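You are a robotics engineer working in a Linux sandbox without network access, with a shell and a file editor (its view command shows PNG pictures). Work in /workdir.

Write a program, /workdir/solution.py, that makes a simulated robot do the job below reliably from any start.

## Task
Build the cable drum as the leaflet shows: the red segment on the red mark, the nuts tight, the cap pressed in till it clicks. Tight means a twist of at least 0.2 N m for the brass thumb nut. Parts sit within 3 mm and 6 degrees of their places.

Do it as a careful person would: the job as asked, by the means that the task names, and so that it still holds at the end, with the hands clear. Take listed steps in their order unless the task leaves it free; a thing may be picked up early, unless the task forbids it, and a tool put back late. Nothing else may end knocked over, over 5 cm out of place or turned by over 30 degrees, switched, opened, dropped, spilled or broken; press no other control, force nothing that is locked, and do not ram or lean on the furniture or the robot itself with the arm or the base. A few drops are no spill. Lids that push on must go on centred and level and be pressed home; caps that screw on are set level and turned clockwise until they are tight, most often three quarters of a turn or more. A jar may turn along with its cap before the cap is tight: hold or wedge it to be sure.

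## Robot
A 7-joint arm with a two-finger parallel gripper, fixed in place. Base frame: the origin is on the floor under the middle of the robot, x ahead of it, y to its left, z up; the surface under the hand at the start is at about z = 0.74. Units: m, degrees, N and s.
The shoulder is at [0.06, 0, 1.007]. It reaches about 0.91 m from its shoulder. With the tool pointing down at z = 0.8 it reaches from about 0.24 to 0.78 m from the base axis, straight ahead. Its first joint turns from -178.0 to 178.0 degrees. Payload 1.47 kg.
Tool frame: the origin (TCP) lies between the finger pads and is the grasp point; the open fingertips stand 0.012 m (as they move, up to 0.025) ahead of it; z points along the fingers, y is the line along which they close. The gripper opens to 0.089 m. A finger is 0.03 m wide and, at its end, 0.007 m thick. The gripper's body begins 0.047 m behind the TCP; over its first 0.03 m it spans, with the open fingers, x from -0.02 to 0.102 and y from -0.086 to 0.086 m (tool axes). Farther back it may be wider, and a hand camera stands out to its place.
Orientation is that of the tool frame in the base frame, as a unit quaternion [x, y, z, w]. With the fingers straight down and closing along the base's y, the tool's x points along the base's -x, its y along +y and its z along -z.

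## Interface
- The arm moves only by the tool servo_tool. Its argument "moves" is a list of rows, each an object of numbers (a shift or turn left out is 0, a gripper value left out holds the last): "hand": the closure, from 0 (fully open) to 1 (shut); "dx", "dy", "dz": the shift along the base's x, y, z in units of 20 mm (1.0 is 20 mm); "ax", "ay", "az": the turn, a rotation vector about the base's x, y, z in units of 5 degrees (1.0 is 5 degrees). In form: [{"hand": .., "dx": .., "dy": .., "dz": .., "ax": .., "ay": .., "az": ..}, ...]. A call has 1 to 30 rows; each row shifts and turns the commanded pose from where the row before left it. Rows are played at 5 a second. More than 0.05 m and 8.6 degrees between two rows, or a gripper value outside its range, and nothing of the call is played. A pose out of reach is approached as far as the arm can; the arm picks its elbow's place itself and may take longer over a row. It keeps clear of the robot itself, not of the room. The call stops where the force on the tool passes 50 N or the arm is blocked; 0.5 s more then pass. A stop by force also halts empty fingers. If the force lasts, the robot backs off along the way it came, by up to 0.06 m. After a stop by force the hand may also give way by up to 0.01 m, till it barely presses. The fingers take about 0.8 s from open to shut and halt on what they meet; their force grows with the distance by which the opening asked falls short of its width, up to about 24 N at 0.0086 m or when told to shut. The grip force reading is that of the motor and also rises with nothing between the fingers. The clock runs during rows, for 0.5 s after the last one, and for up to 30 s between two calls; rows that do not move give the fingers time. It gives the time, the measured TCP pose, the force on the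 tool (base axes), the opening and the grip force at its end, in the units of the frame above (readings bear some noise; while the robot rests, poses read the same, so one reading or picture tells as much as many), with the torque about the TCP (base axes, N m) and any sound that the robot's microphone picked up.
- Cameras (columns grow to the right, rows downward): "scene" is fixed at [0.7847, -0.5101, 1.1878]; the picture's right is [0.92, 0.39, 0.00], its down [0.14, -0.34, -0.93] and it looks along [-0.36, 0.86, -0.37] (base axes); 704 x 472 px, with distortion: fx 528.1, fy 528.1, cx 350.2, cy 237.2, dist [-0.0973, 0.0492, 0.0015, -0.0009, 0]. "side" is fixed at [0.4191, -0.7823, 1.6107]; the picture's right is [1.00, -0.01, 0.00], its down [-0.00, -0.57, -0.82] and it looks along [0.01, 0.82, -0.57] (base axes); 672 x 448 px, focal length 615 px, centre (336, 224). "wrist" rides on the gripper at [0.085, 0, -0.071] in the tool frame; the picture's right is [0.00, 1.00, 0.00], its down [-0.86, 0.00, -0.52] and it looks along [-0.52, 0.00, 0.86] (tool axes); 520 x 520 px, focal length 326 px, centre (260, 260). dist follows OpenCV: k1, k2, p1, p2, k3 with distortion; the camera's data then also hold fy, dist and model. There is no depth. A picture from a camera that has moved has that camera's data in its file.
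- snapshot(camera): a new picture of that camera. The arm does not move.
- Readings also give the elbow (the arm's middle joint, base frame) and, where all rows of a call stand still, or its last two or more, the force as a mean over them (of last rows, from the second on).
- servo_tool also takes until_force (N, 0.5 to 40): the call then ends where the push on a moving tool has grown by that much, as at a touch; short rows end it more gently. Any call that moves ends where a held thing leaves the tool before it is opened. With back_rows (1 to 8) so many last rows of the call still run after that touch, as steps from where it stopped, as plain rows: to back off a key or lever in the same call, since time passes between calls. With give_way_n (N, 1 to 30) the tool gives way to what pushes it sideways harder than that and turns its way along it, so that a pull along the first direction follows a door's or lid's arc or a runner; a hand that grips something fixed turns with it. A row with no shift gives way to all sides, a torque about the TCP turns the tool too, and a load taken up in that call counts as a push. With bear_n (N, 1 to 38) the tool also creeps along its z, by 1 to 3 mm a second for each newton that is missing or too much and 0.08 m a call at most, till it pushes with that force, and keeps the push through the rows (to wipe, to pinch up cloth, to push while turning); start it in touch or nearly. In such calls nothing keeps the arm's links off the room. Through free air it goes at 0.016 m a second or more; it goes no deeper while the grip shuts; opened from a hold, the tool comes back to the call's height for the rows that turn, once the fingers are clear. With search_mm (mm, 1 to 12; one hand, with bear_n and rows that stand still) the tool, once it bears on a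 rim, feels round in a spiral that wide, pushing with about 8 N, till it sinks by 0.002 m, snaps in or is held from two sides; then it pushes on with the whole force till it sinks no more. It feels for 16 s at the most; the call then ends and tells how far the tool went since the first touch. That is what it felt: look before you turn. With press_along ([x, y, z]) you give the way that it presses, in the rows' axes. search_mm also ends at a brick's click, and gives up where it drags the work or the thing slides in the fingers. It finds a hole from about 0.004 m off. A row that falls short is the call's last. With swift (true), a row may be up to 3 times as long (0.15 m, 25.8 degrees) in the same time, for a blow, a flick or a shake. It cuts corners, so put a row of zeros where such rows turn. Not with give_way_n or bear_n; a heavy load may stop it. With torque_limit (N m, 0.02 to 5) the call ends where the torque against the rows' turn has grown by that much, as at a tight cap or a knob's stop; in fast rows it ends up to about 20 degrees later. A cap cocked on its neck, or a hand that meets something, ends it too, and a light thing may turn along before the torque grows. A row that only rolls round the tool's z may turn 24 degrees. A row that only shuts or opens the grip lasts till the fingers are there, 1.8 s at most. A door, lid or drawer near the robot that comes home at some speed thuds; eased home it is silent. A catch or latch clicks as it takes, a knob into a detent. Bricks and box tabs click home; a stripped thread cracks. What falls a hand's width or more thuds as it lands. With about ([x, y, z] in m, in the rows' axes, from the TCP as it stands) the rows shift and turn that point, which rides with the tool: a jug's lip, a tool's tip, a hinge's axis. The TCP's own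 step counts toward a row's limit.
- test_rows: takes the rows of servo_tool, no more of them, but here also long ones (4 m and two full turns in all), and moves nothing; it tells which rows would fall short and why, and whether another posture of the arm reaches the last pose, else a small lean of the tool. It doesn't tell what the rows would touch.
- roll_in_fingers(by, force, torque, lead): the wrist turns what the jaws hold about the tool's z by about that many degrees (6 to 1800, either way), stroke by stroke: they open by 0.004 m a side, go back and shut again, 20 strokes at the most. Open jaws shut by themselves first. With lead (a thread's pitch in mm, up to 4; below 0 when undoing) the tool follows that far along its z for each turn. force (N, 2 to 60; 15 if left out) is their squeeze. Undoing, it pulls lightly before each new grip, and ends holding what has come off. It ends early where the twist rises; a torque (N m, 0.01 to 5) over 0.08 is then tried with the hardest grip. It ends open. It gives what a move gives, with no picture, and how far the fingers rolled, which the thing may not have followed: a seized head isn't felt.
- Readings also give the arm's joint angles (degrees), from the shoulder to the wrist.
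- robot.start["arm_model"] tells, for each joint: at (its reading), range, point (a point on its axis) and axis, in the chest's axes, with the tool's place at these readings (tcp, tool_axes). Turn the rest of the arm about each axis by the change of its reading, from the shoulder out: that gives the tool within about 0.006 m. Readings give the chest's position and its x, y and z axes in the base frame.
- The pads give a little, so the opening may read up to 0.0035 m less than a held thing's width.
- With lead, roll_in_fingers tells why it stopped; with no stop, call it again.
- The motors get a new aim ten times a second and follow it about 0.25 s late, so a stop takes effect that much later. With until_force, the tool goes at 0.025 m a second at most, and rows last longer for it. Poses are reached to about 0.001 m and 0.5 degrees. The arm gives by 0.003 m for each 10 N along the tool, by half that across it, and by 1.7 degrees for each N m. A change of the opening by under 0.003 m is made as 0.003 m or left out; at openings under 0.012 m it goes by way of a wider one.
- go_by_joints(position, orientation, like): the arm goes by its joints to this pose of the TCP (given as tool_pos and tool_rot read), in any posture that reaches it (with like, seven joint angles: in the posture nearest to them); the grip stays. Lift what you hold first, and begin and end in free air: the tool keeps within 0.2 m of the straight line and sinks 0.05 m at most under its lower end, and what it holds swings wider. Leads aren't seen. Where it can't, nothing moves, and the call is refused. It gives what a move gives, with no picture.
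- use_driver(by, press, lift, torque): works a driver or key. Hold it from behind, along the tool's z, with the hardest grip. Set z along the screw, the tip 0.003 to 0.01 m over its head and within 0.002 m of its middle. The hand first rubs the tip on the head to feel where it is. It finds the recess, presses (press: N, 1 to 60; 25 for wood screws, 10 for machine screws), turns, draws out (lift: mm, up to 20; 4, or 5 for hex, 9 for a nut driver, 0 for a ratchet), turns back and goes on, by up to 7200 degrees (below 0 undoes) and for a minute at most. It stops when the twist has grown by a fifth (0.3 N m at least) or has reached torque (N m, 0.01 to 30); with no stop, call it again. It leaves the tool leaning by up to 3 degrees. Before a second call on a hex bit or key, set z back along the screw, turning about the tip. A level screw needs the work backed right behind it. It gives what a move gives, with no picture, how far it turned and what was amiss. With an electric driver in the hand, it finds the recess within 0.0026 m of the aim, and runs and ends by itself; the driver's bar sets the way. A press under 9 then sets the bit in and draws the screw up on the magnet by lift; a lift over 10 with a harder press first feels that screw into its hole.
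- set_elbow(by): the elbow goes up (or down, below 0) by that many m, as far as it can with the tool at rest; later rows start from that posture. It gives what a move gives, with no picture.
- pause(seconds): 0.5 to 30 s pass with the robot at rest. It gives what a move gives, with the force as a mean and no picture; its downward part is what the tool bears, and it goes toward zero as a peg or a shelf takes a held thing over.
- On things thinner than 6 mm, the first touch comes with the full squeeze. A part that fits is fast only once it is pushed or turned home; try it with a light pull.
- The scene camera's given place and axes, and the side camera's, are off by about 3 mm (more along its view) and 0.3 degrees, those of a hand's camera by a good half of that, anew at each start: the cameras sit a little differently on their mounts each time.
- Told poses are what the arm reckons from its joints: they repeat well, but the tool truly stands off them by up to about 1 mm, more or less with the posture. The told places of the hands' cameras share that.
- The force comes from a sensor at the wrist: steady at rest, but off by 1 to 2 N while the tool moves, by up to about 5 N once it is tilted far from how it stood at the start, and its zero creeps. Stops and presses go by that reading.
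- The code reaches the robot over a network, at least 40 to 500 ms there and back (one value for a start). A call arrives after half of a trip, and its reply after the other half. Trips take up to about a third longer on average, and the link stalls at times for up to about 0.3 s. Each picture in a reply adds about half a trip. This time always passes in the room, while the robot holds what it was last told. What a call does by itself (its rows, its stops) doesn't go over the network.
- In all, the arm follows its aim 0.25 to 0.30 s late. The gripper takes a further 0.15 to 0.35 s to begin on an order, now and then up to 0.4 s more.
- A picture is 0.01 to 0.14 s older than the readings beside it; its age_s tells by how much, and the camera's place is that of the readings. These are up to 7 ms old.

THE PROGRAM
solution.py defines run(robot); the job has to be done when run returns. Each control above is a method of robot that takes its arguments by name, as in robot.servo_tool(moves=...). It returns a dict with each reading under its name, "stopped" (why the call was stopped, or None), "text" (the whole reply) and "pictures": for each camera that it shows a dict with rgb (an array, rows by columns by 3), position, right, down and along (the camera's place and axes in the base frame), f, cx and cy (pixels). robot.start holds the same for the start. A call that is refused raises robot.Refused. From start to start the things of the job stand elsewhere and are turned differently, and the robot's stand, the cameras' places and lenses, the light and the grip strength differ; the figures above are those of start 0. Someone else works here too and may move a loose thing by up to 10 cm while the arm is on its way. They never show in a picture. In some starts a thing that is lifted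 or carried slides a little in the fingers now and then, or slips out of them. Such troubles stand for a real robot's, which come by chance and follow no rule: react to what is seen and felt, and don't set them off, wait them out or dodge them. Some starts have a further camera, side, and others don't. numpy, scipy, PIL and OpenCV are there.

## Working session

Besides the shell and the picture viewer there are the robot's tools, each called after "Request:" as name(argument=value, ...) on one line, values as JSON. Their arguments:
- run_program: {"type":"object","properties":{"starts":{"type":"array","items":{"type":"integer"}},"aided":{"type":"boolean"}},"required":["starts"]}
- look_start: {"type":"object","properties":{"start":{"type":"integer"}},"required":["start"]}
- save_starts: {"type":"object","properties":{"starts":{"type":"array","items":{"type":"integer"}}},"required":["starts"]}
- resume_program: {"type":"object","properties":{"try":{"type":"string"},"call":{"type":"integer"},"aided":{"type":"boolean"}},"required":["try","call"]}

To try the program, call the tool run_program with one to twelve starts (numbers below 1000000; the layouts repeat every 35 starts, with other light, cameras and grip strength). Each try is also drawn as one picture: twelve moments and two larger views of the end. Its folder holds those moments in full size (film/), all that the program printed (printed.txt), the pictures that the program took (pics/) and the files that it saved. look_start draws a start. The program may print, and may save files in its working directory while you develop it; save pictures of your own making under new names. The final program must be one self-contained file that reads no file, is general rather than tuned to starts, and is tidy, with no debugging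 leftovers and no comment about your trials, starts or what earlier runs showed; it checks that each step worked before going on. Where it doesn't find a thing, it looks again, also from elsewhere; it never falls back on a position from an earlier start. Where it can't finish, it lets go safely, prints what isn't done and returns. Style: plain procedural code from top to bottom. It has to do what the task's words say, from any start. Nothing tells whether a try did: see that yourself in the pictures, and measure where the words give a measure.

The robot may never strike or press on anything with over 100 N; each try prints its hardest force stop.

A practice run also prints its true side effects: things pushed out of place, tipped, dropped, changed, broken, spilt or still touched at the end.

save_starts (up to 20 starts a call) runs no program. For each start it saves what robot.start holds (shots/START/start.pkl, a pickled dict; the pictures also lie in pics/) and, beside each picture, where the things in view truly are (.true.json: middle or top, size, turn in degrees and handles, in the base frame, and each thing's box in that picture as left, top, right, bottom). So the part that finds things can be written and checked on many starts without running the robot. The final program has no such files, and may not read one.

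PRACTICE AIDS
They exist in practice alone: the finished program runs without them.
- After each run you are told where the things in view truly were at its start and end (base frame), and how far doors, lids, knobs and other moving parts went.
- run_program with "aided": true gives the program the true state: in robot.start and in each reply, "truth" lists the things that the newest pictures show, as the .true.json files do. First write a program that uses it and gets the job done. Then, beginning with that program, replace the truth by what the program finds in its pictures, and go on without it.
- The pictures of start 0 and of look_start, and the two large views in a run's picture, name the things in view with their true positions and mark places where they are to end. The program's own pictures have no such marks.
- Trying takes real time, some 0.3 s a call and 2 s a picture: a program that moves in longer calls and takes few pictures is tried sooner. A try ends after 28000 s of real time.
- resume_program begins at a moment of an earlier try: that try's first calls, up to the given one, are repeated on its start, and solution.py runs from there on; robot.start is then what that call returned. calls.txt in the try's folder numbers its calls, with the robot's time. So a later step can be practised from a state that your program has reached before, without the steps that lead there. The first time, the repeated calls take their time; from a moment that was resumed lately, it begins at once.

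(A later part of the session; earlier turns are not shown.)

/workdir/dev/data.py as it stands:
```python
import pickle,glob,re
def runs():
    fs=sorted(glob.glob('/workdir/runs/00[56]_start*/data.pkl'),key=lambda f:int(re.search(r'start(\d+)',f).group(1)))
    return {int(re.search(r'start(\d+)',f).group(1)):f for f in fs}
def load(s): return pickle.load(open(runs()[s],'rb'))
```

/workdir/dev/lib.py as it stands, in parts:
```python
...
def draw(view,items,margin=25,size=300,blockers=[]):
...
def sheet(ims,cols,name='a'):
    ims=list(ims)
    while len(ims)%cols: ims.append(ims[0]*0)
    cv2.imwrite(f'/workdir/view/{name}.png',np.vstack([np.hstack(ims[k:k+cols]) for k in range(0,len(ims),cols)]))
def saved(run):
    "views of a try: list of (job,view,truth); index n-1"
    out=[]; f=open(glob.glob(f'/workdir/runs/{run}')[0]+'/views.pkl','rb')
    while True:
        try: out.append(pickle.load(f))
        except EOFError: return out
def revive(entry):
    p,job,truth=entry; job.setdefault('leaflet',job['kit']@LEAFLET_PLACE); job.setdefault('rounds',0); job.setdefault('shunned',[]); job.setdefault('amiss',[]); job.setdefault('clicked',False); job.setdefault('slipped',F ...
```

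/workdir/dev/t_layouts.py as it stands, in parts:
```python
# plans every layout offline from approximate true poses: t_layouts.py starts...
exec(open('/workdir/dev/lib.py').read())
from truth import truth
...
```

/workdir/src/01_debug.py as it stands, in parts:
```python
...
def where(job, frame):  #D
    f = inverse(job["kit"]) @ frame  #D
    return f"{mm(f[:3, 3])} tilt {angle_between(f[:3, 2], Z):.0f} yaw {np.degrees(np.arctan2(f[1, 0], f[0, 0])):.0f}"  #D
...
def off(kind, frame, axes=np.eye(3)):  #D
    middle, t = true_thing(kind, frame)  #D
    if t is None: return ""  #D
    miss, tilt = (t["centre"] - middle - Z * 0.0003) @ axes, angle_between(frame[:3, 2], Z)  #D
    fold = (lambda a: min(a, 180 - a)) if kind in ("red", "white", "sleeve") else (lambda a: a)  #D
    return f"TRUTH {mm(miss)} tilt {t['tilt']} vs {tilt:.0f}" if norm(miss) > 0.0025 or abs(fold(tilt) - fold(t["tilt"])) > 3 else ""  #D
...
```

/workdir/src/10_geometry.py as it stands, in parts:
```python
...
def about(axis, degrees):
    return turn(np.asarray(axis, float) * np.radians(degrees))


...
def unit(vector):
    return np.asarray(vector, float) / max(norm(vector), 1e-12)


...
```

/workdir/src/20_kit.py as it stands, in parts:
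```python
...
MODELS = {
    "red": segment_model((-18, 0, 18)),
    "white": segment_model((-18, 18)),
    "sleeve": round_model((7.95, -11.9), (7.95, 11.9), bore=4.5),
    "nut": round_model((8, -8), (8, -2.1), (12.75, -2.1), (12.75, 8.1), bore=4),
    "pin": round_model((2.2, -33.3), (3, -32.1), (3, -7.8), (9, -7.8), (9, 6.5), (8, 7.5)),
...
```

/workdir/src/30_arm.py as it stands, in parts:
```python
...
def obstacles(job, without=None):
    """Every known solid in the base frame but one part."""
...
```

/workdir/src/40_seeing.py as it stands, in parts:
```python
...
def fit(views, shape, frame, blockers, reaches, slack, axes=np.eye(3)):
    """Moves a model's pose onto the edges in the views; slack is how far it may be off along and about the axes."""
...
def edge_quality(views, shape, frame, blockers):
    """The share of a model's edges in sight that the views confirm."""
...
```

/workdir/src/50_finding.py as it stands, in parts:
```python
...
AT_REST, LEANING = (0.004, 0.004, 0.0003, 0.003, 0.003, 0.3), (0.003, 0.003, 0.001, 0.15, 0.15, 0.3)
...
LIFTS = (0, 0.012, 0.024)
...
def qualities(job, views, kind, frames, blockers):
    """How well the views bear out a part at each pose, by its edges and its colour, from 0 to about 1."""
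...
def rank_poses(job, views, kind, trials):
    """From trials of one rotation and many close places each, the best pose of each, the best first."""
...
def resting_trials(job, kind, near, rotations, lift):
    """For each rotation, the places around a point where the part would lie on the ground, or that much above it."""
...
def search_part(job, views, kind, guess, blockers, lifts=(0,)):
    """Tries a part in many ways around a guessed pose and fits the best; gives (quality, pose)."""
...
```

View /workdir/view/a.png

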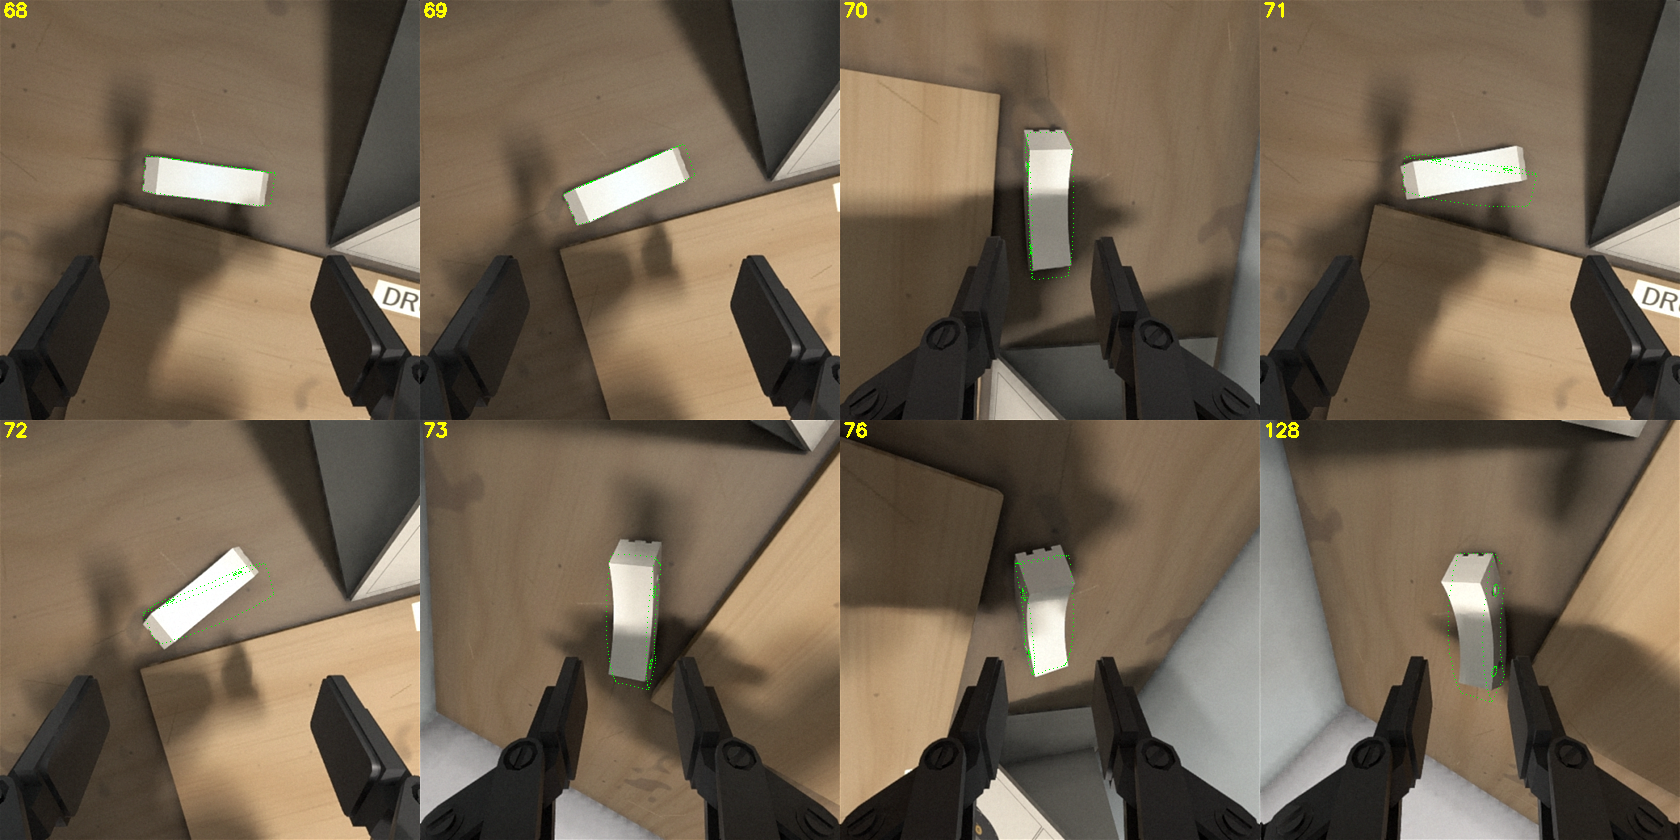

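```bash
cd /workdir && cat > dev/t_rocker.py <<'E'
exec(open('/workdir/dev/lib.py').read())
ims=[]
for run,ns in (('028_start123',(68,69)),('028_start123',(123,124)),('028_start124',(72,73))):
    S=saved(run); views=[]
    for n in ns: job,v=revive(S[n-1]); views.append(v)
    part=[p for p in job['parts'] if p['kind']=='white' and not p['built']][-1]; bl=obstacles(job,part)
    print(run,'prior',where(job,part['pose']),part['pose'][2,1].round(2))
    sc,fr=search_part(job,views,'white',part['pose'],bl,LIFTS); print(' search',round(sc,3),where(job,fr),fr[2,1].round(2),off('white',fr))
    for sgn in (1,-1):
        x=unit(fr[:3,0]*[1,1,0]); R=np.c_[x,Z*sgn,np.cross(x,Z*sgn)]
        tr=resting_trials(job,'white',fr[:3,3],[about(Z,a)@R for a in range(-6,7,2)],0)
        f=rank_poses(job,views,'white',tr)[0]
        for name,sl in (('rest',AT_REST),('lean',LEANING)):
            g=fit(views,MODELS['white'],f,bl,(5,3,2,2),sl)
            print('  ',sgn,name,where(job,g),'q',[qualities(job,[v],'white',[g],bl).round(2)[0] for v in views],'e',round(edge_quality(views,MODELS['white'],g,bl),2),off('white',g))
        ims+=[draw(v,[(MODELS['white'],g)],size=400,margin=12) for v in views]
sheet(ims,4)
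E
python3 dev/t_rocker.py
```

```text
028_start123 prior [-314.5 138.2 10.7] tilt 94 yaw 8 0.99
 search 0.552 [-314.5 138.1 10.5] tilt 93 yaw 8 0.99 TRUTH [-2.7 1.0 -3.1] tilt 90 vs 93
   1 rest [-320.3 137.0 7.3] tilt 90 yaw 8 q [np.float64(0.52), np.float64(0.51)] e 0.67 TRUTH [1.9 -1.7 0.2] tilt 90 vs 90
   1 lean [-319.8 137.0 7.4] tilt 90 yaw 8 q [np.float64(0.53), np.float64(0.52)] e 0.69 
   -1 rest [-318.6 137.1 -2.0] tilt 90 yaw 8 q [np.float64(0.49), np.float64(0.49)] e 0.68 
   -1 lean [-317.3 137.3 -1.5] tilt 90 yaw 8 q [np.float64(0.57), np.float64(0.56)] e 0.82 
028_start123 prior [-320.7 144.9 -2.0] tilt 88 yaw 24 -0.99
 search 0.553 [-318.2 146.1 9.8] tilt 94 yaw 24 0.99 TRUTH [-2.6 -0.1 -2.3] tilt 90 vs 94
   1 rest [-323.5 143.3 7.3] tilt 90 yaw 24 q [np.float64(0.51), np.float64(0.51)] e 0.67 TRUTH [2.7 -1.4 0.2] tilt 90 vs 90
   1 lean [-323.0 143.5 7.3] tilt 90 yaw 24 q [np.float64(0.52), np.float64(0.52)] e 0.68 TRUTH [2.4 -1.2 0.1] tilt 90 vs 90
   -1 rest [-321.7 144.1 -2.0] tilt 90 yaw 24 q [np.float64(0.49), np.float64(0.5)] e 0.68 
   -1 lean [-320.4 144.6 -1.3] tilt 90 yaw 24 q [np.float64(0.57), np.float64(0.58)] e 0.82 
028_start124 prior [-344.5 -194.1 0.2] tilt 89 yaw 26 -0.99
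 search 0.54 [-349.1 -196.0 7.3] tilt 90 yaw 26 1.0 
   1 rest [-349.2 -196.0 7.2] tilt 90 yaw 26 q [np.float64(0.37), np.float64(0.71)] e 0.65 
   1 lean [-349.7 -196.2 6.5] tilt 90 yaw 26 q [np.float64(0.39), np.float64(0.69)] e 0.67 
   -1 rest [-349.3 -196.0 -1.9] tilt 90 yaw 26 q [np.float64(0.35), np.float64(0.65)] e 0.58 
   -1 lean [-349.7 -196.2 -1.8] tilt 90 yaw 26 q [np.float64(0.41), np.float64(0.72)] e 0.71 
```

View /workdir/view/a.png

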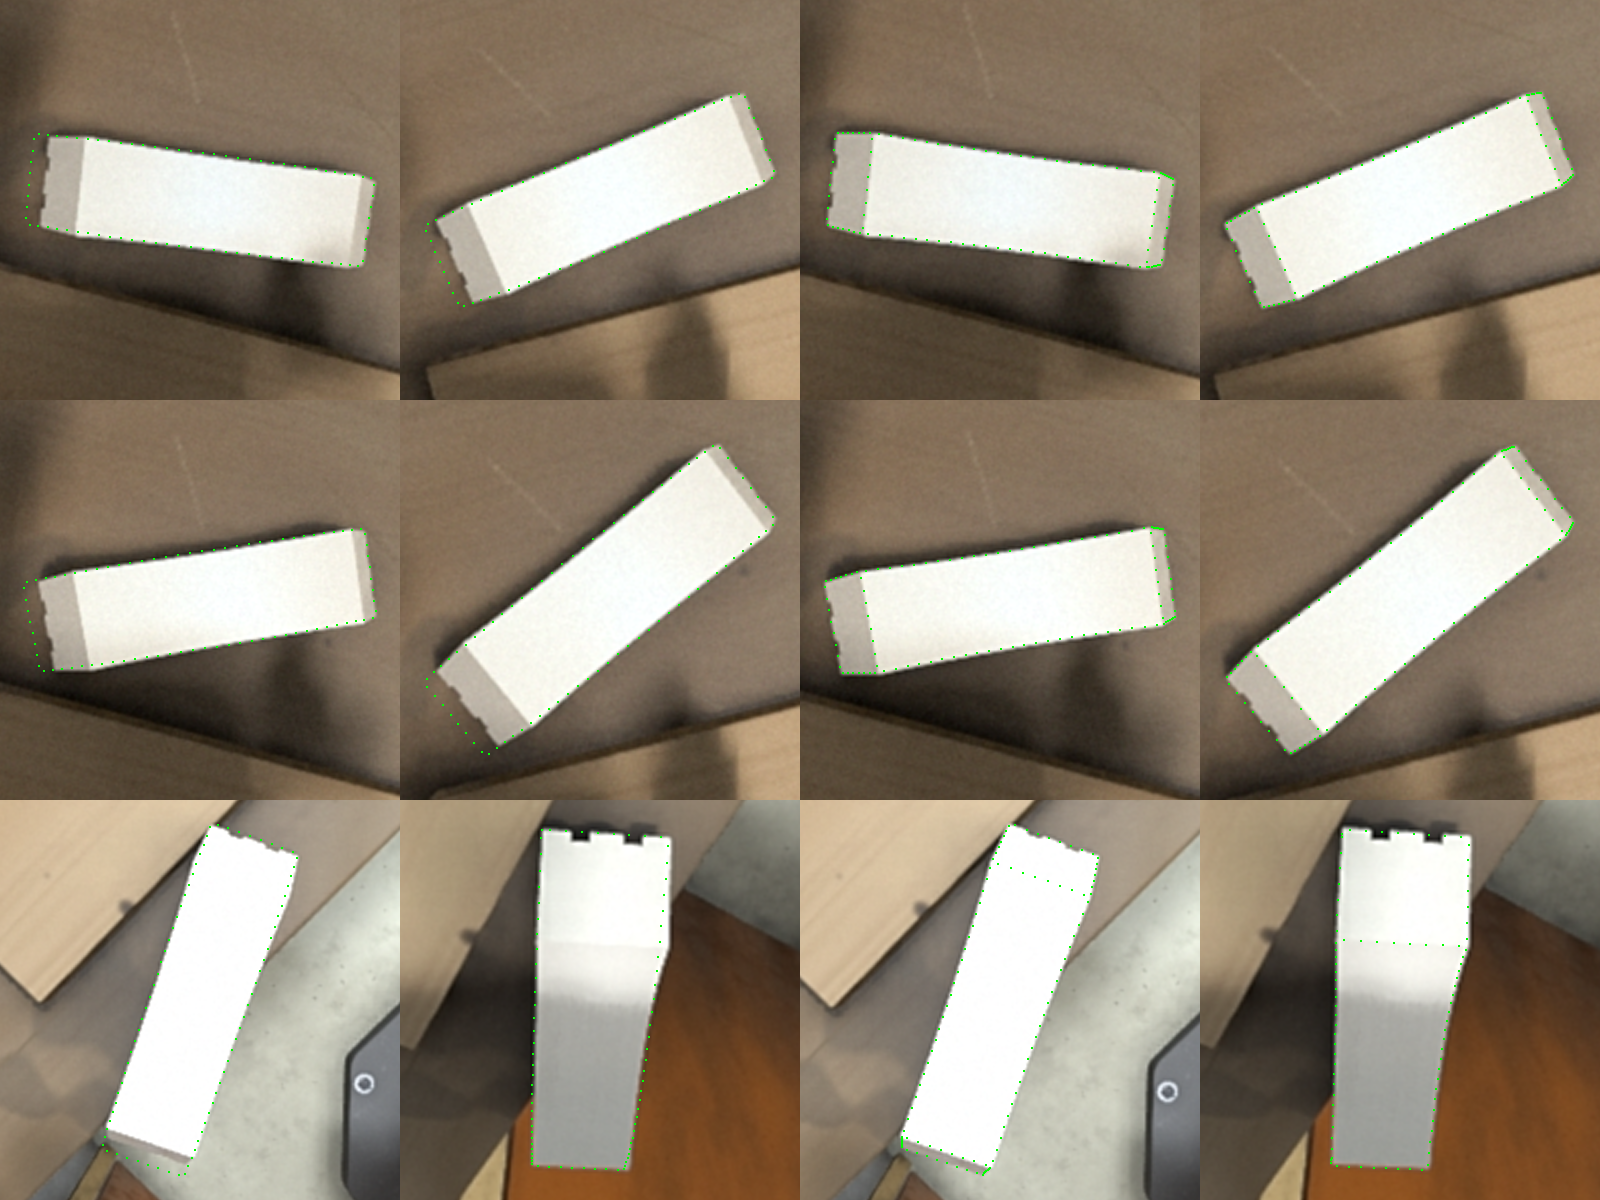

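```bash
cd /workdir && N=16 python3 dev/r.py 028 106 122 119 126 128 131 133 135 137 139 | cut -c1-190
```

```text
== 106 The red rim segment slipped out of the fingers and is searched for.
The white rim segment  t 1222
1:red 127 call 48 F [-0.1, -0.1, -0.5] {'stopped': 'row 6: the held thing left the tool'}
1:red 127 travel failed True [66.2 -116.0 -28.2 | 0.8 0.3 -1.2] [34.6, 30.2, 17.5, 92.3, -10.9, 59.8, -80.8] [ 36. 26. 0. 103. 0. 52. -99.]
1:red 127 carry failed False
1:red 127 DROPPED [-129.5 -47.6 124.3] tilt 179 yaw -178
1:red 139 found red 0.73 [-188.4 -35.2 12.1] tilt 0 yaw 179 
1:red 150 inspect red [21, 22] 0.71 [-187.5 -35.6 13.8] tilt 0 yaw 179 moved [0.3 -1.0 1.7] 
4:white 297 grip 39 0.49 [-0.8 -0.5 0.5 | -0.0 0.6 -0.0] TRUTH [-2.7 -0.8 3.8] tilt 1 vs 0
4:white 297 slid 39 0.73 [-2.5 0.0 2.3 | -0.0 0.6 -1.4] 
6:white 391 slid 50 0.7 [0.4 0.8 1.5 | -5.4 0.2 6.5] 
6:white 391 carry failed True
6:white 411 drum [-0.0 0.1 0.0 | -0.0 -0.0 -0.1] 0.7392702375597505 0.7389744833924949
6:white 422 inspect white [54, 55] 0.66 [-419.4 -70.4 7.0] tilt 10 yaw 163 moved [0.5 -0.9 -6.7] 
6:white 439 call 195 F [-0.2, 0.3, 0.4] {'stopped': 'row 5: the held thing left the tool'}
6:white 439 travel failed True [230.9 -196.9 -2.7 | 7.4 3.7 -37.3] [57.6, 46.0, 24.6, 72.0, -25.8, 71.2, -26.7] [ 43. 32. 0. 93. 0. 55. -32.]
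6:white 439 carry failed False
6:white 439 DROPPED [-373.7 -66.6 98.9] tilt 172 yaw 158
... 13 more
== 119 The nut is tight at 0.25 N m.
The nut is tight at 0.31 N m.
The nut is tight at 0.27 N m.
 t 1376
9:sleeve 547 plan None
9:sleeve 547 aside plan (10.81, 'w16 t80 c0.9 g16', '[-324.0 -71.0 20.5] tilt 15 yaw 45')
9:sleeve 547 aside plan (4.67, 'w16 t70 c1.6 g16', '[-252.0 -71.0 7.9] tilt 90 yaw 119')
9:sleeve 602 inspect sleeve [73, 74] 0.58 [-252.3 -73.2 8.1] tilt 90 yaw 74 moved [-1.8 -1.6 -0.7] 
12:nut 819 plan None
12:nut 819 aside plan (9.1, 'w25 t80 c0.2 g16', '[-348.0 -71.0 10.5] tilt 24 yaw 45')
12:nut 819 aside plan (0.53, 'w25 t-120 c0.1 g16', '[-276.0 -71.0 12.8] tilt 90 yaw -61')
12:nut 862 inspect nut [92, 93] 0.54 [-8.1 -180.9 -0.2] tilt 90 yaw 1 moved [-0.2 0.0 -0.0] 
12:nut 862 plan None
12:nut 862 aside plan (13.11, 'w25 t80 c0.0 g16', '[-252.0 13.0 13.5] tilt 24 yaw 25')
12:nut 862 aside plan (5.18, 'w25 t-90 c0.0 g16', '[-180.0 -47.0 12.8] tilt 90 yaw -61')
12:nut 888 travel failed False [-64.3 168.2 -2.0 | 9.1 12.0 14.0] [69.6, 0.1, -15.0, 146.9, -24.6, 38.3, 28.8] [ 68. 16. 0. 126. -0. 38. 8.]
12:nut 912 inspect nut [96, 97] 0.5 [-275.4 -71.1 13.7] tilt 90 yaw 89 moved [0.5 0.0 0.3] 
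12:nut 912 plan None
12:nut 912 aside plan (3.58, 'w25 t-70 c0.0 g16', '[-264.0 -71.0 10.6] tilt 24 yaw 165')
12:nut 954 inspect nut [100, 101] 0.56 [-176.9 -45.9 12.8] tilt 90 yaw 15 moved [2.5 -2.3 -0.9] 
... 5 more
== 122 The white rim segment did not go in and was put down again.
The nut is tight at 0.27 N m.
 t 1236
5:white 252 plan None
5:white 252 aside plan (15.76, 'w24 t38 c14.1 g70 tip[ 0. 0. -25.]', '[-300.0 1.0 12.0] tilt 0 yaw 65')
5:white 252 aside plan (17.29, 'w24 t38 c14.1 g70 tip[ 0. 0. -25.]', '[-204.0 -71.0 20.2] tilt 30 yaw 165')
5:white 278 inspect white [39, 40] 0.71 [-402.5 -33.6 -1.1] tilt 0 yaw -99 moved [-0.2 0.4 -0.2] TRUTH [-0.6 -0.4 2.6] tilt 0 vs 0
6:white 315 plan None
6:white 315 aside plan (11.81, 'w24 t7 c8.7 g15 tip[-25. 0. 0.]', '[-204.0 -71.0 12.0] tilt 0 yaw 45')
6:white 315 aside plan (13.95, 'w24 t7 c8.7 g15 tip[-25. 0. 0.]', '[-204.0 -71.0 20.2] tilt 30 yaw 85')
6:white 332 inspect white [47, 48] 0.65 [-356.1 118.1 4.3] tilt 8 yaw 169 moved [-0.3 -0.1 -0.1] TRUTH [-1.1 1.1 -2.3] tilt 0 vs 8
6:white 332 plan None
6:white 332 aside plan (11.82, 'w24 t7 c8.7 g15 tip[-25. 0. 0.]', '[-204.0 -71.0 12.0] tilt 0 yaw 45')
6:white 332 aside plan (13.95, 'w24 t7 c8.7 g15 tip[-25. 0. 0.]', '[-204.0 -71.0 20.2] tilt 30 yaw 85')
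6:white 348 inspect white [50, 51] 0.62 [-356.3 118.4 3.4] tilt 5 yaw 169 moved [0.1 0.4 -0.8] TRUTH [-1.2 0.7 -1.6] tilt 0 vs 5
6:white 366 slid 53 0.63 [-3.2 -2.5 2.2 | -5.4 0.4 5.7] TRUTH [3.3 0.9 -2.6] tilt 10 vs 1
6:white 377 lowered [0.6 0.4 16.5 | 0.3 -0.0 0.2] [-1.0, -0.5, 0.0]
6:white 380 lowered [-0.0 -0.8 16.3 | 0.2 0.1 0.3] [-0.7, -0.9, 0.0]
6:white 383 lowered [0.2 1.7 16.4 | 0.1 0.5 0.3] [-0.6, -0.5, 0.1]
... 42 more
== 126 The white rim segment slipped out of the fingers and is searched for.
The nut is tight at  t 1177
3:white 217 call 88 F [-0.2, 0.0, 0.0] {'stopped': 'row 7: the held thing left the tool'}
3:white 217 travel failed True [306.0 -215.2 -52.7 | 0.7 -1.0 115.1] [71.0, 38.0, -14.4, 75.3, 3.1, 69.3, 98.2] [ 26. 54. 0. 57. 6. 64. -52.]
3:white 217 carry failed False
3:white 217 DROPPED [-296.4 -24.6 148.9] tilt 174 yaw 5
3:white 230 found white 0.77 [-321.0 -27.9 12.1] tilt 0 yaw 175 
3:white 240 inspect white [31, 32] 0.71 [-338.3 60.8 16.2] tilt 4 yaw 71 moved [0.2 0.4 3.9] TRUTH [0.8 -0.6 -3.8] tilt 0 vs 4
3:white 272 lowered [1.1 -0.8 -2.2 | 0.0 0.2 -0.2] [1.6, -0.7, -0.6]
8:sleeve 501 lowered [0.6 0.7 -0.6 | -0.2 0.1 -0.0] [-2.2, -0.8, 4.1]
9:sleeve 546 lowered [-0.3 -0.1 -0.6 | 0.3 -0.4 0.1] [-0.5, -0.6, 4.5]
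13:nut 852 plan None
13:nut 852 aside plan (2.81, 'w25 t-70 c0.2 g16', '[-312.0 -71.0 10.6] tilt 24 yaw -175')
13:nut 876 call 390 F [-1.2, -0.1, 2.6] {'stopped': 'row 10: the held thing left the tool'}
13:nut 876 DROPPED [147.1 -113.8 51.0] tilt 160 yaw 77
13:nut 888 found nut 0.52 [152.3 -106.5 12.9] tilt 90 yaw -58 
13:nut 911 inspect nut [89, 90] 0.57 [152.2 -106.4 13.0] tilt 90 yaw -58 moved [0.0 0.2 0.1] 
13:nut 911 plan None
... 2 more
== 128 The nut is tight at 0.26 N m.
The nut is tight at 0.24 N m.
The nut is tight at 0.26 N m.
 t 1201
6:white 340 inspect white [44, 45] 0.19 [-391.4 -80.4 7.3] tilt 90 yaw 90 moved [26.0 45.3 -5.0] TRUTH [36.1 -66.2 8.8] tilt 0 vs 90
6:white 340 found white 0.75 [-322.8 -101.8 13.2] tilt 0 yaw 100 
6:white 370 inspect white [46, 47] 0.74 [-322.9 -102.0 13.8] tilt 1 yaw 100 moved [-0.2 -0.1 0.6] 
12:nut 714 plan None
12:nut 714 aside plan (2.15, 'w25 t-70 c0.3 g16', '[-312.0 -71.0 10.6] tilt 24 yaw -155')
12:nut 764 inspect nut [80, 81] 0.56 [45.6 -178.5 -0.3] tilt 90 yaw -2 moved [-0.4 0.3 -0.1] 
12:nut 764 plan None
12:nut 764 aside plan (7.19, 'w25 t-70 c0.2 g16', '[-228.0 -119.0 10.6] tilt 24 yaw -135')
12:nut 764 aside plan (0.82, 'w25 t-90 c0.2 g16', '[-168.0 -71.0 12.7] tilt 90 yaw -97')
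12:nut 806 inspect nut [84, 85] 0.68 [-318.7 -72.9 8.3] tilt 0 yaw 45 moved [-6.6 2.8 -3.3] 
13:nut 929 plan None
13:nut 929 aside plan (2.75, 'w25 t-70 c0.2 g16', '[-312.0 -71.0 10.6] tilt 24 yaw -135')
13:nut 972 inspect nut [93, 94] 0.68 [-318.2 -73.3 8.2] tilt 0 yaw 45 moved [-6.3 2.2 -3.8] 
== 131 The nut is tight at 0.26 N m.
The nut is tight at 0.27 N m.
The nut is tight at 0.26 N m.
 t 1242
9:sleeve 514 lowered [0.1 -0.0 -0.2 | -0.5 0.1 0.0] [-1.0, -0.5, 3.4]
11:nut 569 plan None
11:nut 569 aside plan (1.0, 'w25 t-40 c0.3 g16', '[-180.0 -11.0 8.0] tilt 0 yaw 165')
11:nut 624 inspect nut [71, 72] 0.55 [2.2 -124.8 8.3] tilt 0 yaw 45 moved [0.0 0.3 -0.1] 
11:nut 629 travel failed False [-4.7 11.5 -36.0 | -4.3 -10.5 104.6] [10.0, -0.5, 1.2, 137.0, 14.0, 45.1, 76.1] [ 17. 3. 0. 140. 0. 37. -13.]
11:nut 647 travel failed False [34.9 75.8 50.5 | -0.0 -0.0 -0.1] [18.0, 3.9, -1.1, 139.9, 0.7, 35.9, -13.5] [ 24. 8. 0. 125. 0. 47. -5.]
12:nut 767 plan None
12:nut 767 aside plan (5.03, 'w25 t-70 c0.2 g16', '[-300.0 -23.0 10.6] tilt 24 yaw -175')
12:nut 767 aside plan (0.68, 'w25 t-90 c0.1 g16', '[-300.0 -23.0 12.7] tilt 90 yaw 154')
12:nut 813 inspect nut [80, 81] 0.56 [-180.3 -10.7 8.2] tilt 0 yaw 45 moved [0.1 0.9 -0.4] 
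13:nut 954 plan None
13:nut 954 aside plan (4.88, 'w25 t-70 c0.2 g16', '[-300.0 -23.0 10.6] tilt 24 yaw -175')
13:nut 996 inspect nut [89, 90] 0.54 [-305.7 -19.6 8.2] tilt 0 yaw 45 moved [-1.2 6.4 -3.1] 
== 133 The nut is tight at 0.30 N m.
The nut is tight at 0.32 N m.
The nut is tight at 0.26 N m.
 t 1258
9:sleeve 559 plan None
9:sleeve 559 aside plan (11.54, 'w16 t80 c0.9 g16', '[-324.0 -71.0 20.5] tilt 15 yaw 45')
9:sleeve 559 aside plan (5.61, 'w24 t0 c2.0 g16', '[-252.0 -71.0 7.9] tilt 90 yaw 179')
9:sleeve 613 inspect sleeve [71, 72] 0.68 [-180.2 -46.9 8.0] tilt 90 yaw -163 moved [-0.4 0.4 -0.5] 
11:nut 702 gone cap 0.0 [260.7 -139.1 15.3] tilt 0 yaw 45 [81]
11:nut 702 found cap 0.6 [242.9 -142.1 15.1] tilt 0 yaw 45 
12:nut 861 lowered [0.1 -0.1 6.3 | 0.1 0.1 -0.0] [-0.1, -0.1, 0.5]
14:pin 1130 inspect pin [99, 100] 0.31 [285.4 -127.7 16.7] tilt 59 yaw -121 moved [-19.3 27.1 -19.1] TRUTH [8.2 18.4 0.2] tilt 91 vs 59
14:pin 1130 found pin 0.53 [280.1 -125.4 9.0] tilt 90 yaw -34 
14:pin 1172 inspect pin [103, 104] 0.52 [280.1 -125.4 9.1] tilt 90 yaw -32 moved [0.0 -0.0 0.0] 
== 135 The white rim segment slipped out of the fingers and is searched for.
The nut is tight at  t 1166
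6:white 365 plan None
6:white 365 aside plan (13.48, 'w24 t-25 c10.7 g25 tip[32. 0. 0.]', '[-192.0 -47.0 12.0] tilt 0 yaw 65')
6:white 365 aside plan (7.44, 'w24 t-15 c1.9 g16', '[-264.0 -11.0 19.3] tilt 40 yaw 105')
6:white 402 call 168 F [-0.3, -0.1, 0.3] {'stopped': 'row 9: the held thing left the tool'}
6:white 402 travel failed True [30.9 11.9 -29.2 | -8.5 21.5 -17.6] [34.1, 34.0, 35.2, 103.4, 12.5, 58.6, -30.4] [ 55. 45. 0. 88. 46. 79. -35.]
6:white 402 carry failed False
6:white 402 DROPPED [-258.1 -27.9 82.3] tilt 149 yaw 133
6:white 412 found white 0.77 [-295.9 -50.0 13.0] tilt 88 yaw 134 
6:white 422 inspect white [57, 58] 0.75 [-295.3 -50.0 13.5] tilt 89 yaw 134 moved [0.5 -0.4 0.5] 
6:white 422 plan None
6:white 422 aside plan (5.85, 'w24 t0 c1.6 g16', '[-264.0 -11.0 16.3] tilt 40 yaw 125')
6:white 455 inspect white [61, 62] 0.75 [-254.1 -6.2 14.8] tilt 2 yaw 126 moved [10.5 -3.8 -3.7] 
7:sleeve 522 lowered [-0.1 -0.5 -1.4 | 0.2 0.0 -0.0] [0.3, -0.5, 1.6]
== 137 The nut is tight at 0.27 N m.
The nut is tight at 0.26 N m.
The nut is tight at 0.25 N m.
 t 1135
8:sleeve 471 plan None
8:sleeve 471 aside plan (8.26, 'w16 t80 c0.2 g16', '[-312.0 -71.0 20.5] tilt 15 yaw 45')
8:sleeve 471 aside plan (2.6, 'w16 t80 c0.2 g16', '[-240.0 -71.0 7.9] tilt 90 yaw 64')
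8:sleeve 513 inspect sleeve [66, 67] 0.49 [-146.3 -189.9 -5.1] tilt 90 yaw -178 moved [-0.2 -0.3 -0.1] 
8:sleeve 552 lowered [0.0 0.7 -2.2 | 0.1 -0.2 -0.0] [-0.9, 0.2, -0.8]
11:nut 683 lowered [-0.2 -0.2 6.5 | 0.1 0.1 0.0] [-0.8, -0.4, 1.1]
== 139 The spacer sleeve slipped out of the fingers and is searched for.
The nut is tight at 0.25 t 1399
4:white 329 grip 45 0.33 [0.3 -0.6 0.3 | 0.0 -0.1 -0.1] TRUTH [-3.6 -0.1 2.6] tilt 0 vs 0
4:white 329 slid 45 0.74 [-3.2 -0.3 2.4 | 0.1 0.3 -2.6] 
7:sleeve 472 lowered [-0.5 0.6 45.6 | 0.2 0.1 0.0] [-0.7, 0.2, -0.2]
7:sleeve 478 lowered [-0.6 -0.3 -0.6 | -0.2 -0.1 -0.0] [-0.9, 0.0, 3.8]
8:sleeve 523 inspect sleeve [67, 68] 0.5 [14.0 -189.8 -5.0] tilt 90 yaw 180 moved [-0.1 0.1 -0.0] 
8:sleeve 597 found sleeve 0.74 [-489.4 -30.6 -5.1] tilt 90 yaw 169 
8:sleeve 638 call 258 F [-0.5, 1.5, 0.5] {'stopped': 'row 6: the held thing left the tool'}
8:sleeve 638 DROPPED [77.6 -6.2 101.8] tilt 109 yaw 165
8:sleeve 651 found sleeve 0.52 [28.0 31.7 47.0] tilt 0 yaw 45 
8:sleeve 671 inspect sleeve [84, 85] 0.53 [28.1 31.8 46.8] tilt 0 yaw 45 moved [0.1 -0.1 -0.2] 
8:sleeve 702 lowered [0.6 0.5 0.3 | -0.2 0.1 0.0] [-3.3, -0.2, 5.4]
11:nut 821 plan None
11:nut 821 aside plan (1.43, 'w25 t-50 c0.3 g16', '[-168.0 -59.0 9.5] tilt 12 yaw -175')
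11:nut 848 slid 102 0.72 [-0.5 0.2 -0.1 | -0.0 -2.6 0.2] 
11:nut 865 inspect nut [103, 104] 0.68 [-89.3 -176.3 -1.3] tilt 56 yaw -11 moved [0.8 -1.1 -0.5] 
11:nut 865 plan None
... 2 more
```

```bash
cd /workdir; grep -v "seed\|      call" runs/028_start106/log.txt | awk '$1>=360 && $1<=620' | cut -c1-180; echo; grep -v "seed\|      call\|lowered" runs/028_start122/log.txt | awk '$1>=300 && $1<=640' | cut -c1-180
```

```text
366  inspect white [47, 48] 0.71 [-375.4 108.0 12.1] tilt 17 yaw 104 moved [0.6 -0.3 0.5] 
366  plan (6.3, 'w24 t38 c2.2 g16', '[-62.3 -56.6 76.9] tilt 142 yaw 120')
379  last look 49 0.81 [-0.3 0.2 0.3 | -0.0 -0.0 -0.0] 
384  gripped 0.0237 [-0.2 0.8 0.2 | 0.1 -0.0 0.0] [-0.4, 0.2, -0.7]
386  lifted [-375.7 108.0 12.4] tilt 17 yaw 104 to [-375.2 108.2 47.4] tilt 17 yaw 104
391   grip 50 -0.05 [-0.1 0.6 -0.1 | 0.0 0.0 0.0] 
391   slid 50 0.7 [0.4 0.8 1.5 | -5.4 0.2 6.5] 
391   carry failed True
396   grip 51 0.76 [0.1 -0.6 -0.3 | -0.0 0.1 0.0] 
411  drum [-0.0 0.1 0.0 | -0.0 -0.0 -0.1] 0.7392702375597505 0.7389744833924949
422  inspect white [54, 55] 0.66 [-419.4 -70.4 7.0] tilt 10 yaw 163 moved [0.5 -0.9 -6.7] 
422  plan (0.02, 'w24 t0 c0.0 g16', '[-71.2 -41.1 67.0] tilt 180 yaw 120')
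431  last look 56 0.75 [-0.3 0.2 -0.6 | 0.0 0.0 -0.1] 
436  gripped 0.0241 [0.2 -0.2 -0.1 | 0.0 -0.1 -0.3] [0.1, -0.1, 0.3]
438  lifted [-419.7 -70.4 6.4] tilt 10 yaw 163 to [-419.4 -70.7 41.6] tilt 10 yaw 163
439    travel failed True [230.9 -196.9 -2.7 | 7.4 3.7 -37.3] [57.6, 46.0, 24.6, 72.0, -25.8, 71.2, -26.7] [ 43.  32.   0.  93.   0.  55. -32.]
439   carry failed False
439  DROPPED [-373.7 -66.6 98.9] tilt 172 yaw 158
450   found white 0.77 [-426.9 -109.2 -1.0] tilt 0 yaw -23 
461  inspect white [59, 60] 0.7 [-426.6 -109.4 -0.9] tilt 0 yaw -23 moved [0.1 -0.4 0.2] 
461  plan (2.29, 'w24 t0 c0.0 g16', '[-71.2 -41.1 67.0] tilt 180 yaw 120')
468  last look 61 0.75 [0.0 0.1 0.7 | -0.0 0.0 0.0] 
474  gripped 0.0241 [-0.7 0.5 0.1 | -0.0 -0.4 0.0] [0.0, 0.3, -0.1]
475  lifted [-426.7 -109.3 -0.2] tilt 0 yaw -23 to [-426.6 -109.2 19.1] tilt 0 yaw -23
482   grip 62 0.71 [0.3 0.1 0.1 | -0.0 0.2 -0.0] 
486   lowered [0.3 0.2 0.2 | 0.1 0.1 0.0] [-1.4, -1.2, 3.7]
491   seated [63] 0.72 [-0.0 -0.4 0.1 | -0.0 0.0 0.0] 
491 STEP sleeve 74
501  inspect sleeve [64, 65] 0.61 [-277.7 -23.6 12.3] tilt 0 yaw 45 moved [0.2 0.2 0.1] 
501  plan (0.18, 'w16 t10 c0.1 g16', '[-22.7 39.3 66.9] tilt 170 yaw 120')
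507  last look 66 0.71 [-0.5 0.2 0.4 | -0.0 -0.0 -0.0] 
513  gripped 0.0159 [0.6 0.2 -1.0 | -0.0 0.2 0.1] [-0.4, 0.3, 0.0]
514  lifted [-278.2 -23.8 12.7] tilt 0 yaw 30 to [-277.4 -24.1 47.7] tilt 0 yaw 30
517    travel failed True [109.4 -65.4 18.1 | 2.5 -1.8 41.9] [45.4, 36.5, 6.3, 86.6, -7.7, 50.4, 22.2] [ 37.  41.   0.  76.   8.  55. -41.]
517   carry failed False
517  DROPPED [-145.8 7.1 100.7] tilt 173 yaw 78
527   found sleeve 0.66 [-182.1 10.9 12.0] tilt 0 yaw 45 
540  inspect sleeve [69, 70] 0.64 [50.0 -160.1 12.2] tilt 0 yaw 45 moved [-0.6 -0.2 0.1] 
540  plan (0.18, 'w16 t10 c0.1 g16', '[-22.7 39.3 66.9] tilt 170 yaw 120')
547  last look 71 0.71 [-0.3 0.0 0.1 | 0.0 -0.0 -0.0] 
553  gripped 0.0159 [-0.3 -0.2 0.6 | -0.1 0.1 0.3] [-0.5, 0.5, 0.0]
556  lifted [49.8 -160.2 12.2] tilt 0 yaw 75 to [49.5 -120.3 59.4] tilt 0 yaw 75
560   grip 72 0.49 [-0.4 0.3 -0.4 | 0.0 0.1 0.0] 
564   lowered [0.3 0.4 45.1 | 0.4 -0.1 -0.1] [0.0, 0.3, -0.1]
565   grip 73 0.45 [0.3 -0.1 0.3 | -0.0 0.0 -0.0] 
568   lowered [0.0 0.1 43.9 | -0.0 0.1 0.0] [-0.6, 0.1, -0.4]
575   lowered [-0.1 -0.5 -0.7 | 0.0 0.0 0.0] [-1.2, -0.2, 2.7]
578   seated [74] 0.59 [0.5 -0.2 0.0 | -0.0 0.0 -0.0] 
578 STEP sleeve 80
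588  inspect sleeve [75, 76] 0.51 [-148.2 -182.7 -5.0] tilt 90 yaw 178 moved [-0.8 -0.2 0.1] 
588  plan (5.83, 'w16 t60 c0.7 g16', '[47.7 -23.4 79.2] tilt 120 yaw 75')
598  last look 77 0.36 [-0.1 0.1 -0.1 | -0.0 0.0 0.0] 
604  gripped 0.0155 [-0.2 0.3 0.1 | 0.0 -0.3 -0.3] [0.5, -0.2, 0.7]
608  lifted [-148.4 -182.6 -5.1] tilt 90 yaw -95 to [-147.5 -78.9 27.2] tilt 90 yaw -95
614   grip 78 0.73 [0.2 0.4 0.2 | 0.0 0.0 0.0] 
619   lowered [-0.1 -0.2 -3.0 | -0.2 -0.0 -0.0] [-2.4, -0.1, -1.0]

306   seated [43] 0.76 [-0.9 0.0 0.1 | 0.0 0.0 -0.0] 
306 STEP white 64
315  inspect white [44, 45] 0.62 [-356.0 118.3 4.4] tilt 8 yaw 169 moved [-3.1 2.3 0.7] TRUTH [-1.4 1.0 -2.5] tilt 0 vs 8
315  plan None
315  aside plan (11.81, 'w24 t7 c8.7 g15 tip[-25.   0.   0.]', '[-204.0 -71.0 12.0] tilt 0 yaw 45')
315  aside plan (13.95, 'w24 t7 c8.7 g15 tip[-25.   0.   0.]', '[-204.0 -71.0 20.2] tilt 30 yaw 85')
324  last look 46 0.4 [-0.2 -0.4 -0.7 | 0.0 -0.0 -0.0] TRUTH [-1.4 1.0 -2.5] tilt 0 vs 8
332  inspect white [47, 48] 0.65 [-356.1 118.1 4.3] tilt 8 yaw 169 moved [-0.3 -0.1 -0.1] TRUTH [-1.1 1.1 -2.3] tilt 0 vs 8
332  plan None
332  aside plan (11.82, 'w24 t7 c8.7 g15 tip[-25.   0.   0.]', '[-204.0 -71.0 12.0] tilt 0 yaw 45')
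332  aside plan (13.95, 'w24 t7 c8.7 g15 tip[-25.   0.   0.]', '[-204.0 -71.0 20.2] tilt 30 yaw 85')
340  last look 49 0.37 [-0.3 -0.6 -0.7 | 0.0 -0.0 0.1] TRUTH [-1.1 1.1 -2.3] tilt 0 vs 8
348  inspect white [50, 51] 0.62 [-356.3 118.4 3.4] tilt 5 yaw 169 moved [0.1 0.4 -0.8] TRUTH [-1.2 0.7 -1.6] tilt 0 vs 5
348  plan (14.16, 'w24 t38 c6.1 g16', '[-72.3 -46.1 78.3] tilt 142 yaw 106')
355  last look 52 0.7 [-0.7 0.0 -0.4 | 0.0 -0.0 0.4] TRUTH [-1.2 0.7 -1.6] tilt 0 vs 5
360  gripped 0.0235 [-2.6 -0.8 -3.0 | -0.2 0.6 -0.4] [2.2, 2.7, 1.6]
362  lifted [-356.8 118.0 3.1] tilt 5 yaw 169 to [-357.6 117.5 34.4] tilt 5 yaw 170
366   grip 53 0.26 [-0.9 0.5 -0.6 | -0.0 0.1 0.0] TRUTH [-0.3 -1.5 -0.8] tilt 10 vs 0
366   slid 53 0.63 [-3.2 -2.5 2.2 | -5.4 0.4 5.7] TRUTH [3.3 0.9 -2.6] tilt 10 vs 1
368   grip 54 0.62 [-0.0 -0.0 0.1 | 0.1 0.1 -0.1] TRUTH [2.9 1.3 -2.8] tilt 10 vs 0
373   grip 55 0.55 [-0.0 0.1 0.2 | 0.0 0.1 -0.0] TRUTH [3.2 0.6 -2.7] tilt 11 vs 1
384   grip 56 0.53 [-0.2 -0.2 -0.0 | -0.0 0.1 0.0] TRUTH [3.3 0.8 -3.2] tilt 11 vs 0
384   slid 56 0.64 [0.3 -0.2 0.0 | -0.1 4.4 0.5] TRUTH [3.0 1.0 -3.2] tilt 11 vs 4
407   grip 57 0.61 [0.1 0.1 -0.7 | -0.1 -0.2 0.2] TRUTH [1.9 1.0 -3.4] tilt 4 vs 0
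407   slid 57 0.67 [1.1 0.1 -1.6 | -0.1 -0.1 0.7] TRUTH [0.8 0.9 -1.8] tilt 4 vs 0
431   grip 58 0.66 [-0.1 0.0 -0.3 | -0.0 -0.0 0.0] TRUTH [1.0 0.7 -1.6] tilt 4 vs 0
436   grip 59 0.73 [0.2 0.2 -0.1 | -0.0 -0.0 0.0] TRUTH [1.1 0.9 -2.0] tilt 4 vs 0
454  drum [0.0 0.4 -0.0 | -0.0 0.0 -0.0] 0.7484824686309484 0.7264231282103485
463  inspect white [62, 63] 0.77 [-335.2 -22.6 12.2] tilt 0 yaw 144 moved [0.4 -0.3 -2.8] 
463  plan (0.0, 'w24 t0 c0.0 g16', '[-71.2 -41.1 67.0] tilt 180 yaw 120')
472  last look 64 0.76 [-0.0 -0.2 0.8 | 0.0 0.0 0.1] 
477  gripped 0.0241 [-0.7 0.0 -0.3 | -0.2 0.3 0.1] [-0.1, -0.3, 0.3]
478  lifted [-335.1 -22.8 13.0] tilt 0 yaw 144 to [-335.4 -22.7 48.1] tilt 0 yaw 144
482   grip 65 0.72 [0.1 -0.5 0.1 | 0.0 0.2 -0.1] 
489   seated [66] 0.73 [-0.6 0.6 0.0 | -0.0 0.0 -0.1] TRUTH [-1.4 1.5 1.5] tilt 0 vs 0
489 STEP sleeve 76
500  inspect sleeve [67, 68] 0.68 [-372.4 -125.4 11.8] tilt 0 yaw 45 moved [-0.4 -0.3 -0.3] TRUTH [0.1 0.6 3.7] tilt 0 vs 0
500  plan (0.18, 'w16 t10 c0.1 g16', '[-22.7 39.3 66.9] tilt 170 yaw 120')
505  last look 69 0.75 [0.0 -0.2 -0.2 | 0.0 0.0 -0.0] TRUTH [0.1 0.6 3.7] tilt 0 vs 0
511  gripped 0.016 [-0.2 -0.4 0.1 | -0.1 -0.2 0.1] [-0.2, 0.1, 0.0]
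514  lifted [-372.2 -125.5 11.6] tilt 0 yaw 60 to [-371.8 -80.3 58.5] tilt 0 yaw 60
519   grip 70 0.57 [0.0 -0.6 0.0 | -0.0 0.1 -0.0] TRUTH [2.4 -0.9 -3.8] tilt 0 vs 0
523   grip 71 0.52 [0.2 -0.1 0.1 | 0.0 -0.1 0.0] TRUTH [1.7 -0.2 -4.0] tilt 5 vs 0
533   seated [72] 0.55 [-0.4 0.2 0.0 | 0.0 -0.0 -0.0] TRUTH [-1.0 0.5 2.5] tilt 0 vs 0
533 STEP sleeve 78
542  inspect sleeve [73, 74] 0.63 [2.7 -138.2 11.9] tilt 0 yaw 45 moved [0.7 -2.3 0.0] TRUTH [-0.5 0.5 3.6] tilt 0 vs 0
542  plan (0.18, 'w16 t10 c0.1 g16', '[45.4 0.0 66.9] tilt 170 yaw 0')
550  last look 75 0.72 [-0.3 -0.3 0.3 | 0.0 -0.0 -0.0] TRUTH [-0.5 0.5 3.6] tilt 0 vs 0
555  gripped 0.0156 [-0.0 -0.4 -0.0 | -0.5 -0.3 0.1] [-0.3, 0.0, 0.3]
560  lifted [2.7 -138.5 12.2] tilt 0 yaw 75 to [2.6 -79.5 83.0] tilt 0 yaw 75
563   grip 76 0.61 [0.1 -0.1 0.1 | 0.0 -0.0 0.0] TRUTH [-0.5 -0.8 -3.4] tilt 0 vs 0
573   seated [77] 0.64 [-0.1 -0.3 -0.0 | 0.0 0.0 0.0] TRUTH [-1.3 0.8 2.5] tilt 0 vs 0
573 STEP sleeve 81
588  inspect sleeve [78, 79] 0.58 [-70.7 -187.1 -5.1] tilt 90 yaw -177 moved [0.3 -2.0 -0.2] TRUTH [0.0 1.3 2.6] tilt 90 vs 90
588  plan (8.28, 'w16 t70 c1.5 g16', '[-4.1 -52.9 85.0] tilt 110 yaw 165')
597  last look 80 0.55 [0.4 -0.1 0.2 | 0.0 -0.0 0.0] TRUTH [0.0 1.3 2.6] tilt 90 vs 90
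601  blocked [-0.2 1.9 -2.4 | -0.2 0.1 -0.2]
620  inspect sleeve [81, 82] 0.56 [-70.7 -186.9 -5.0] tilt 90 yaw 3 moved [0.1 0.2 0.1] TRUTH [-0.1 1.1 2.5] tilt 90 vs 90
620  plan (8.85, 'w16 t-70 c3.3 g16', '[-45.3 -46.8 88.3] tilt 110 yaw 180')
630  last look 83 0.44 [-0.2 -0.0 -0.2 | -0.0 0.0 0.0] TRUTH [-0.1 1.1 2.5] tilt 90 vs 90
635  gripped 0.0156 [0.6 0.2 -2.8 | 0.1 -0.1 -0.0] [-0.3, 0.1, 1.0]
639  lifted [-70.8 -187.0 -5.1] tilt 90 yaw 93 to [-70.2 -100.3 26.6] tilt 90 yaw -11
```

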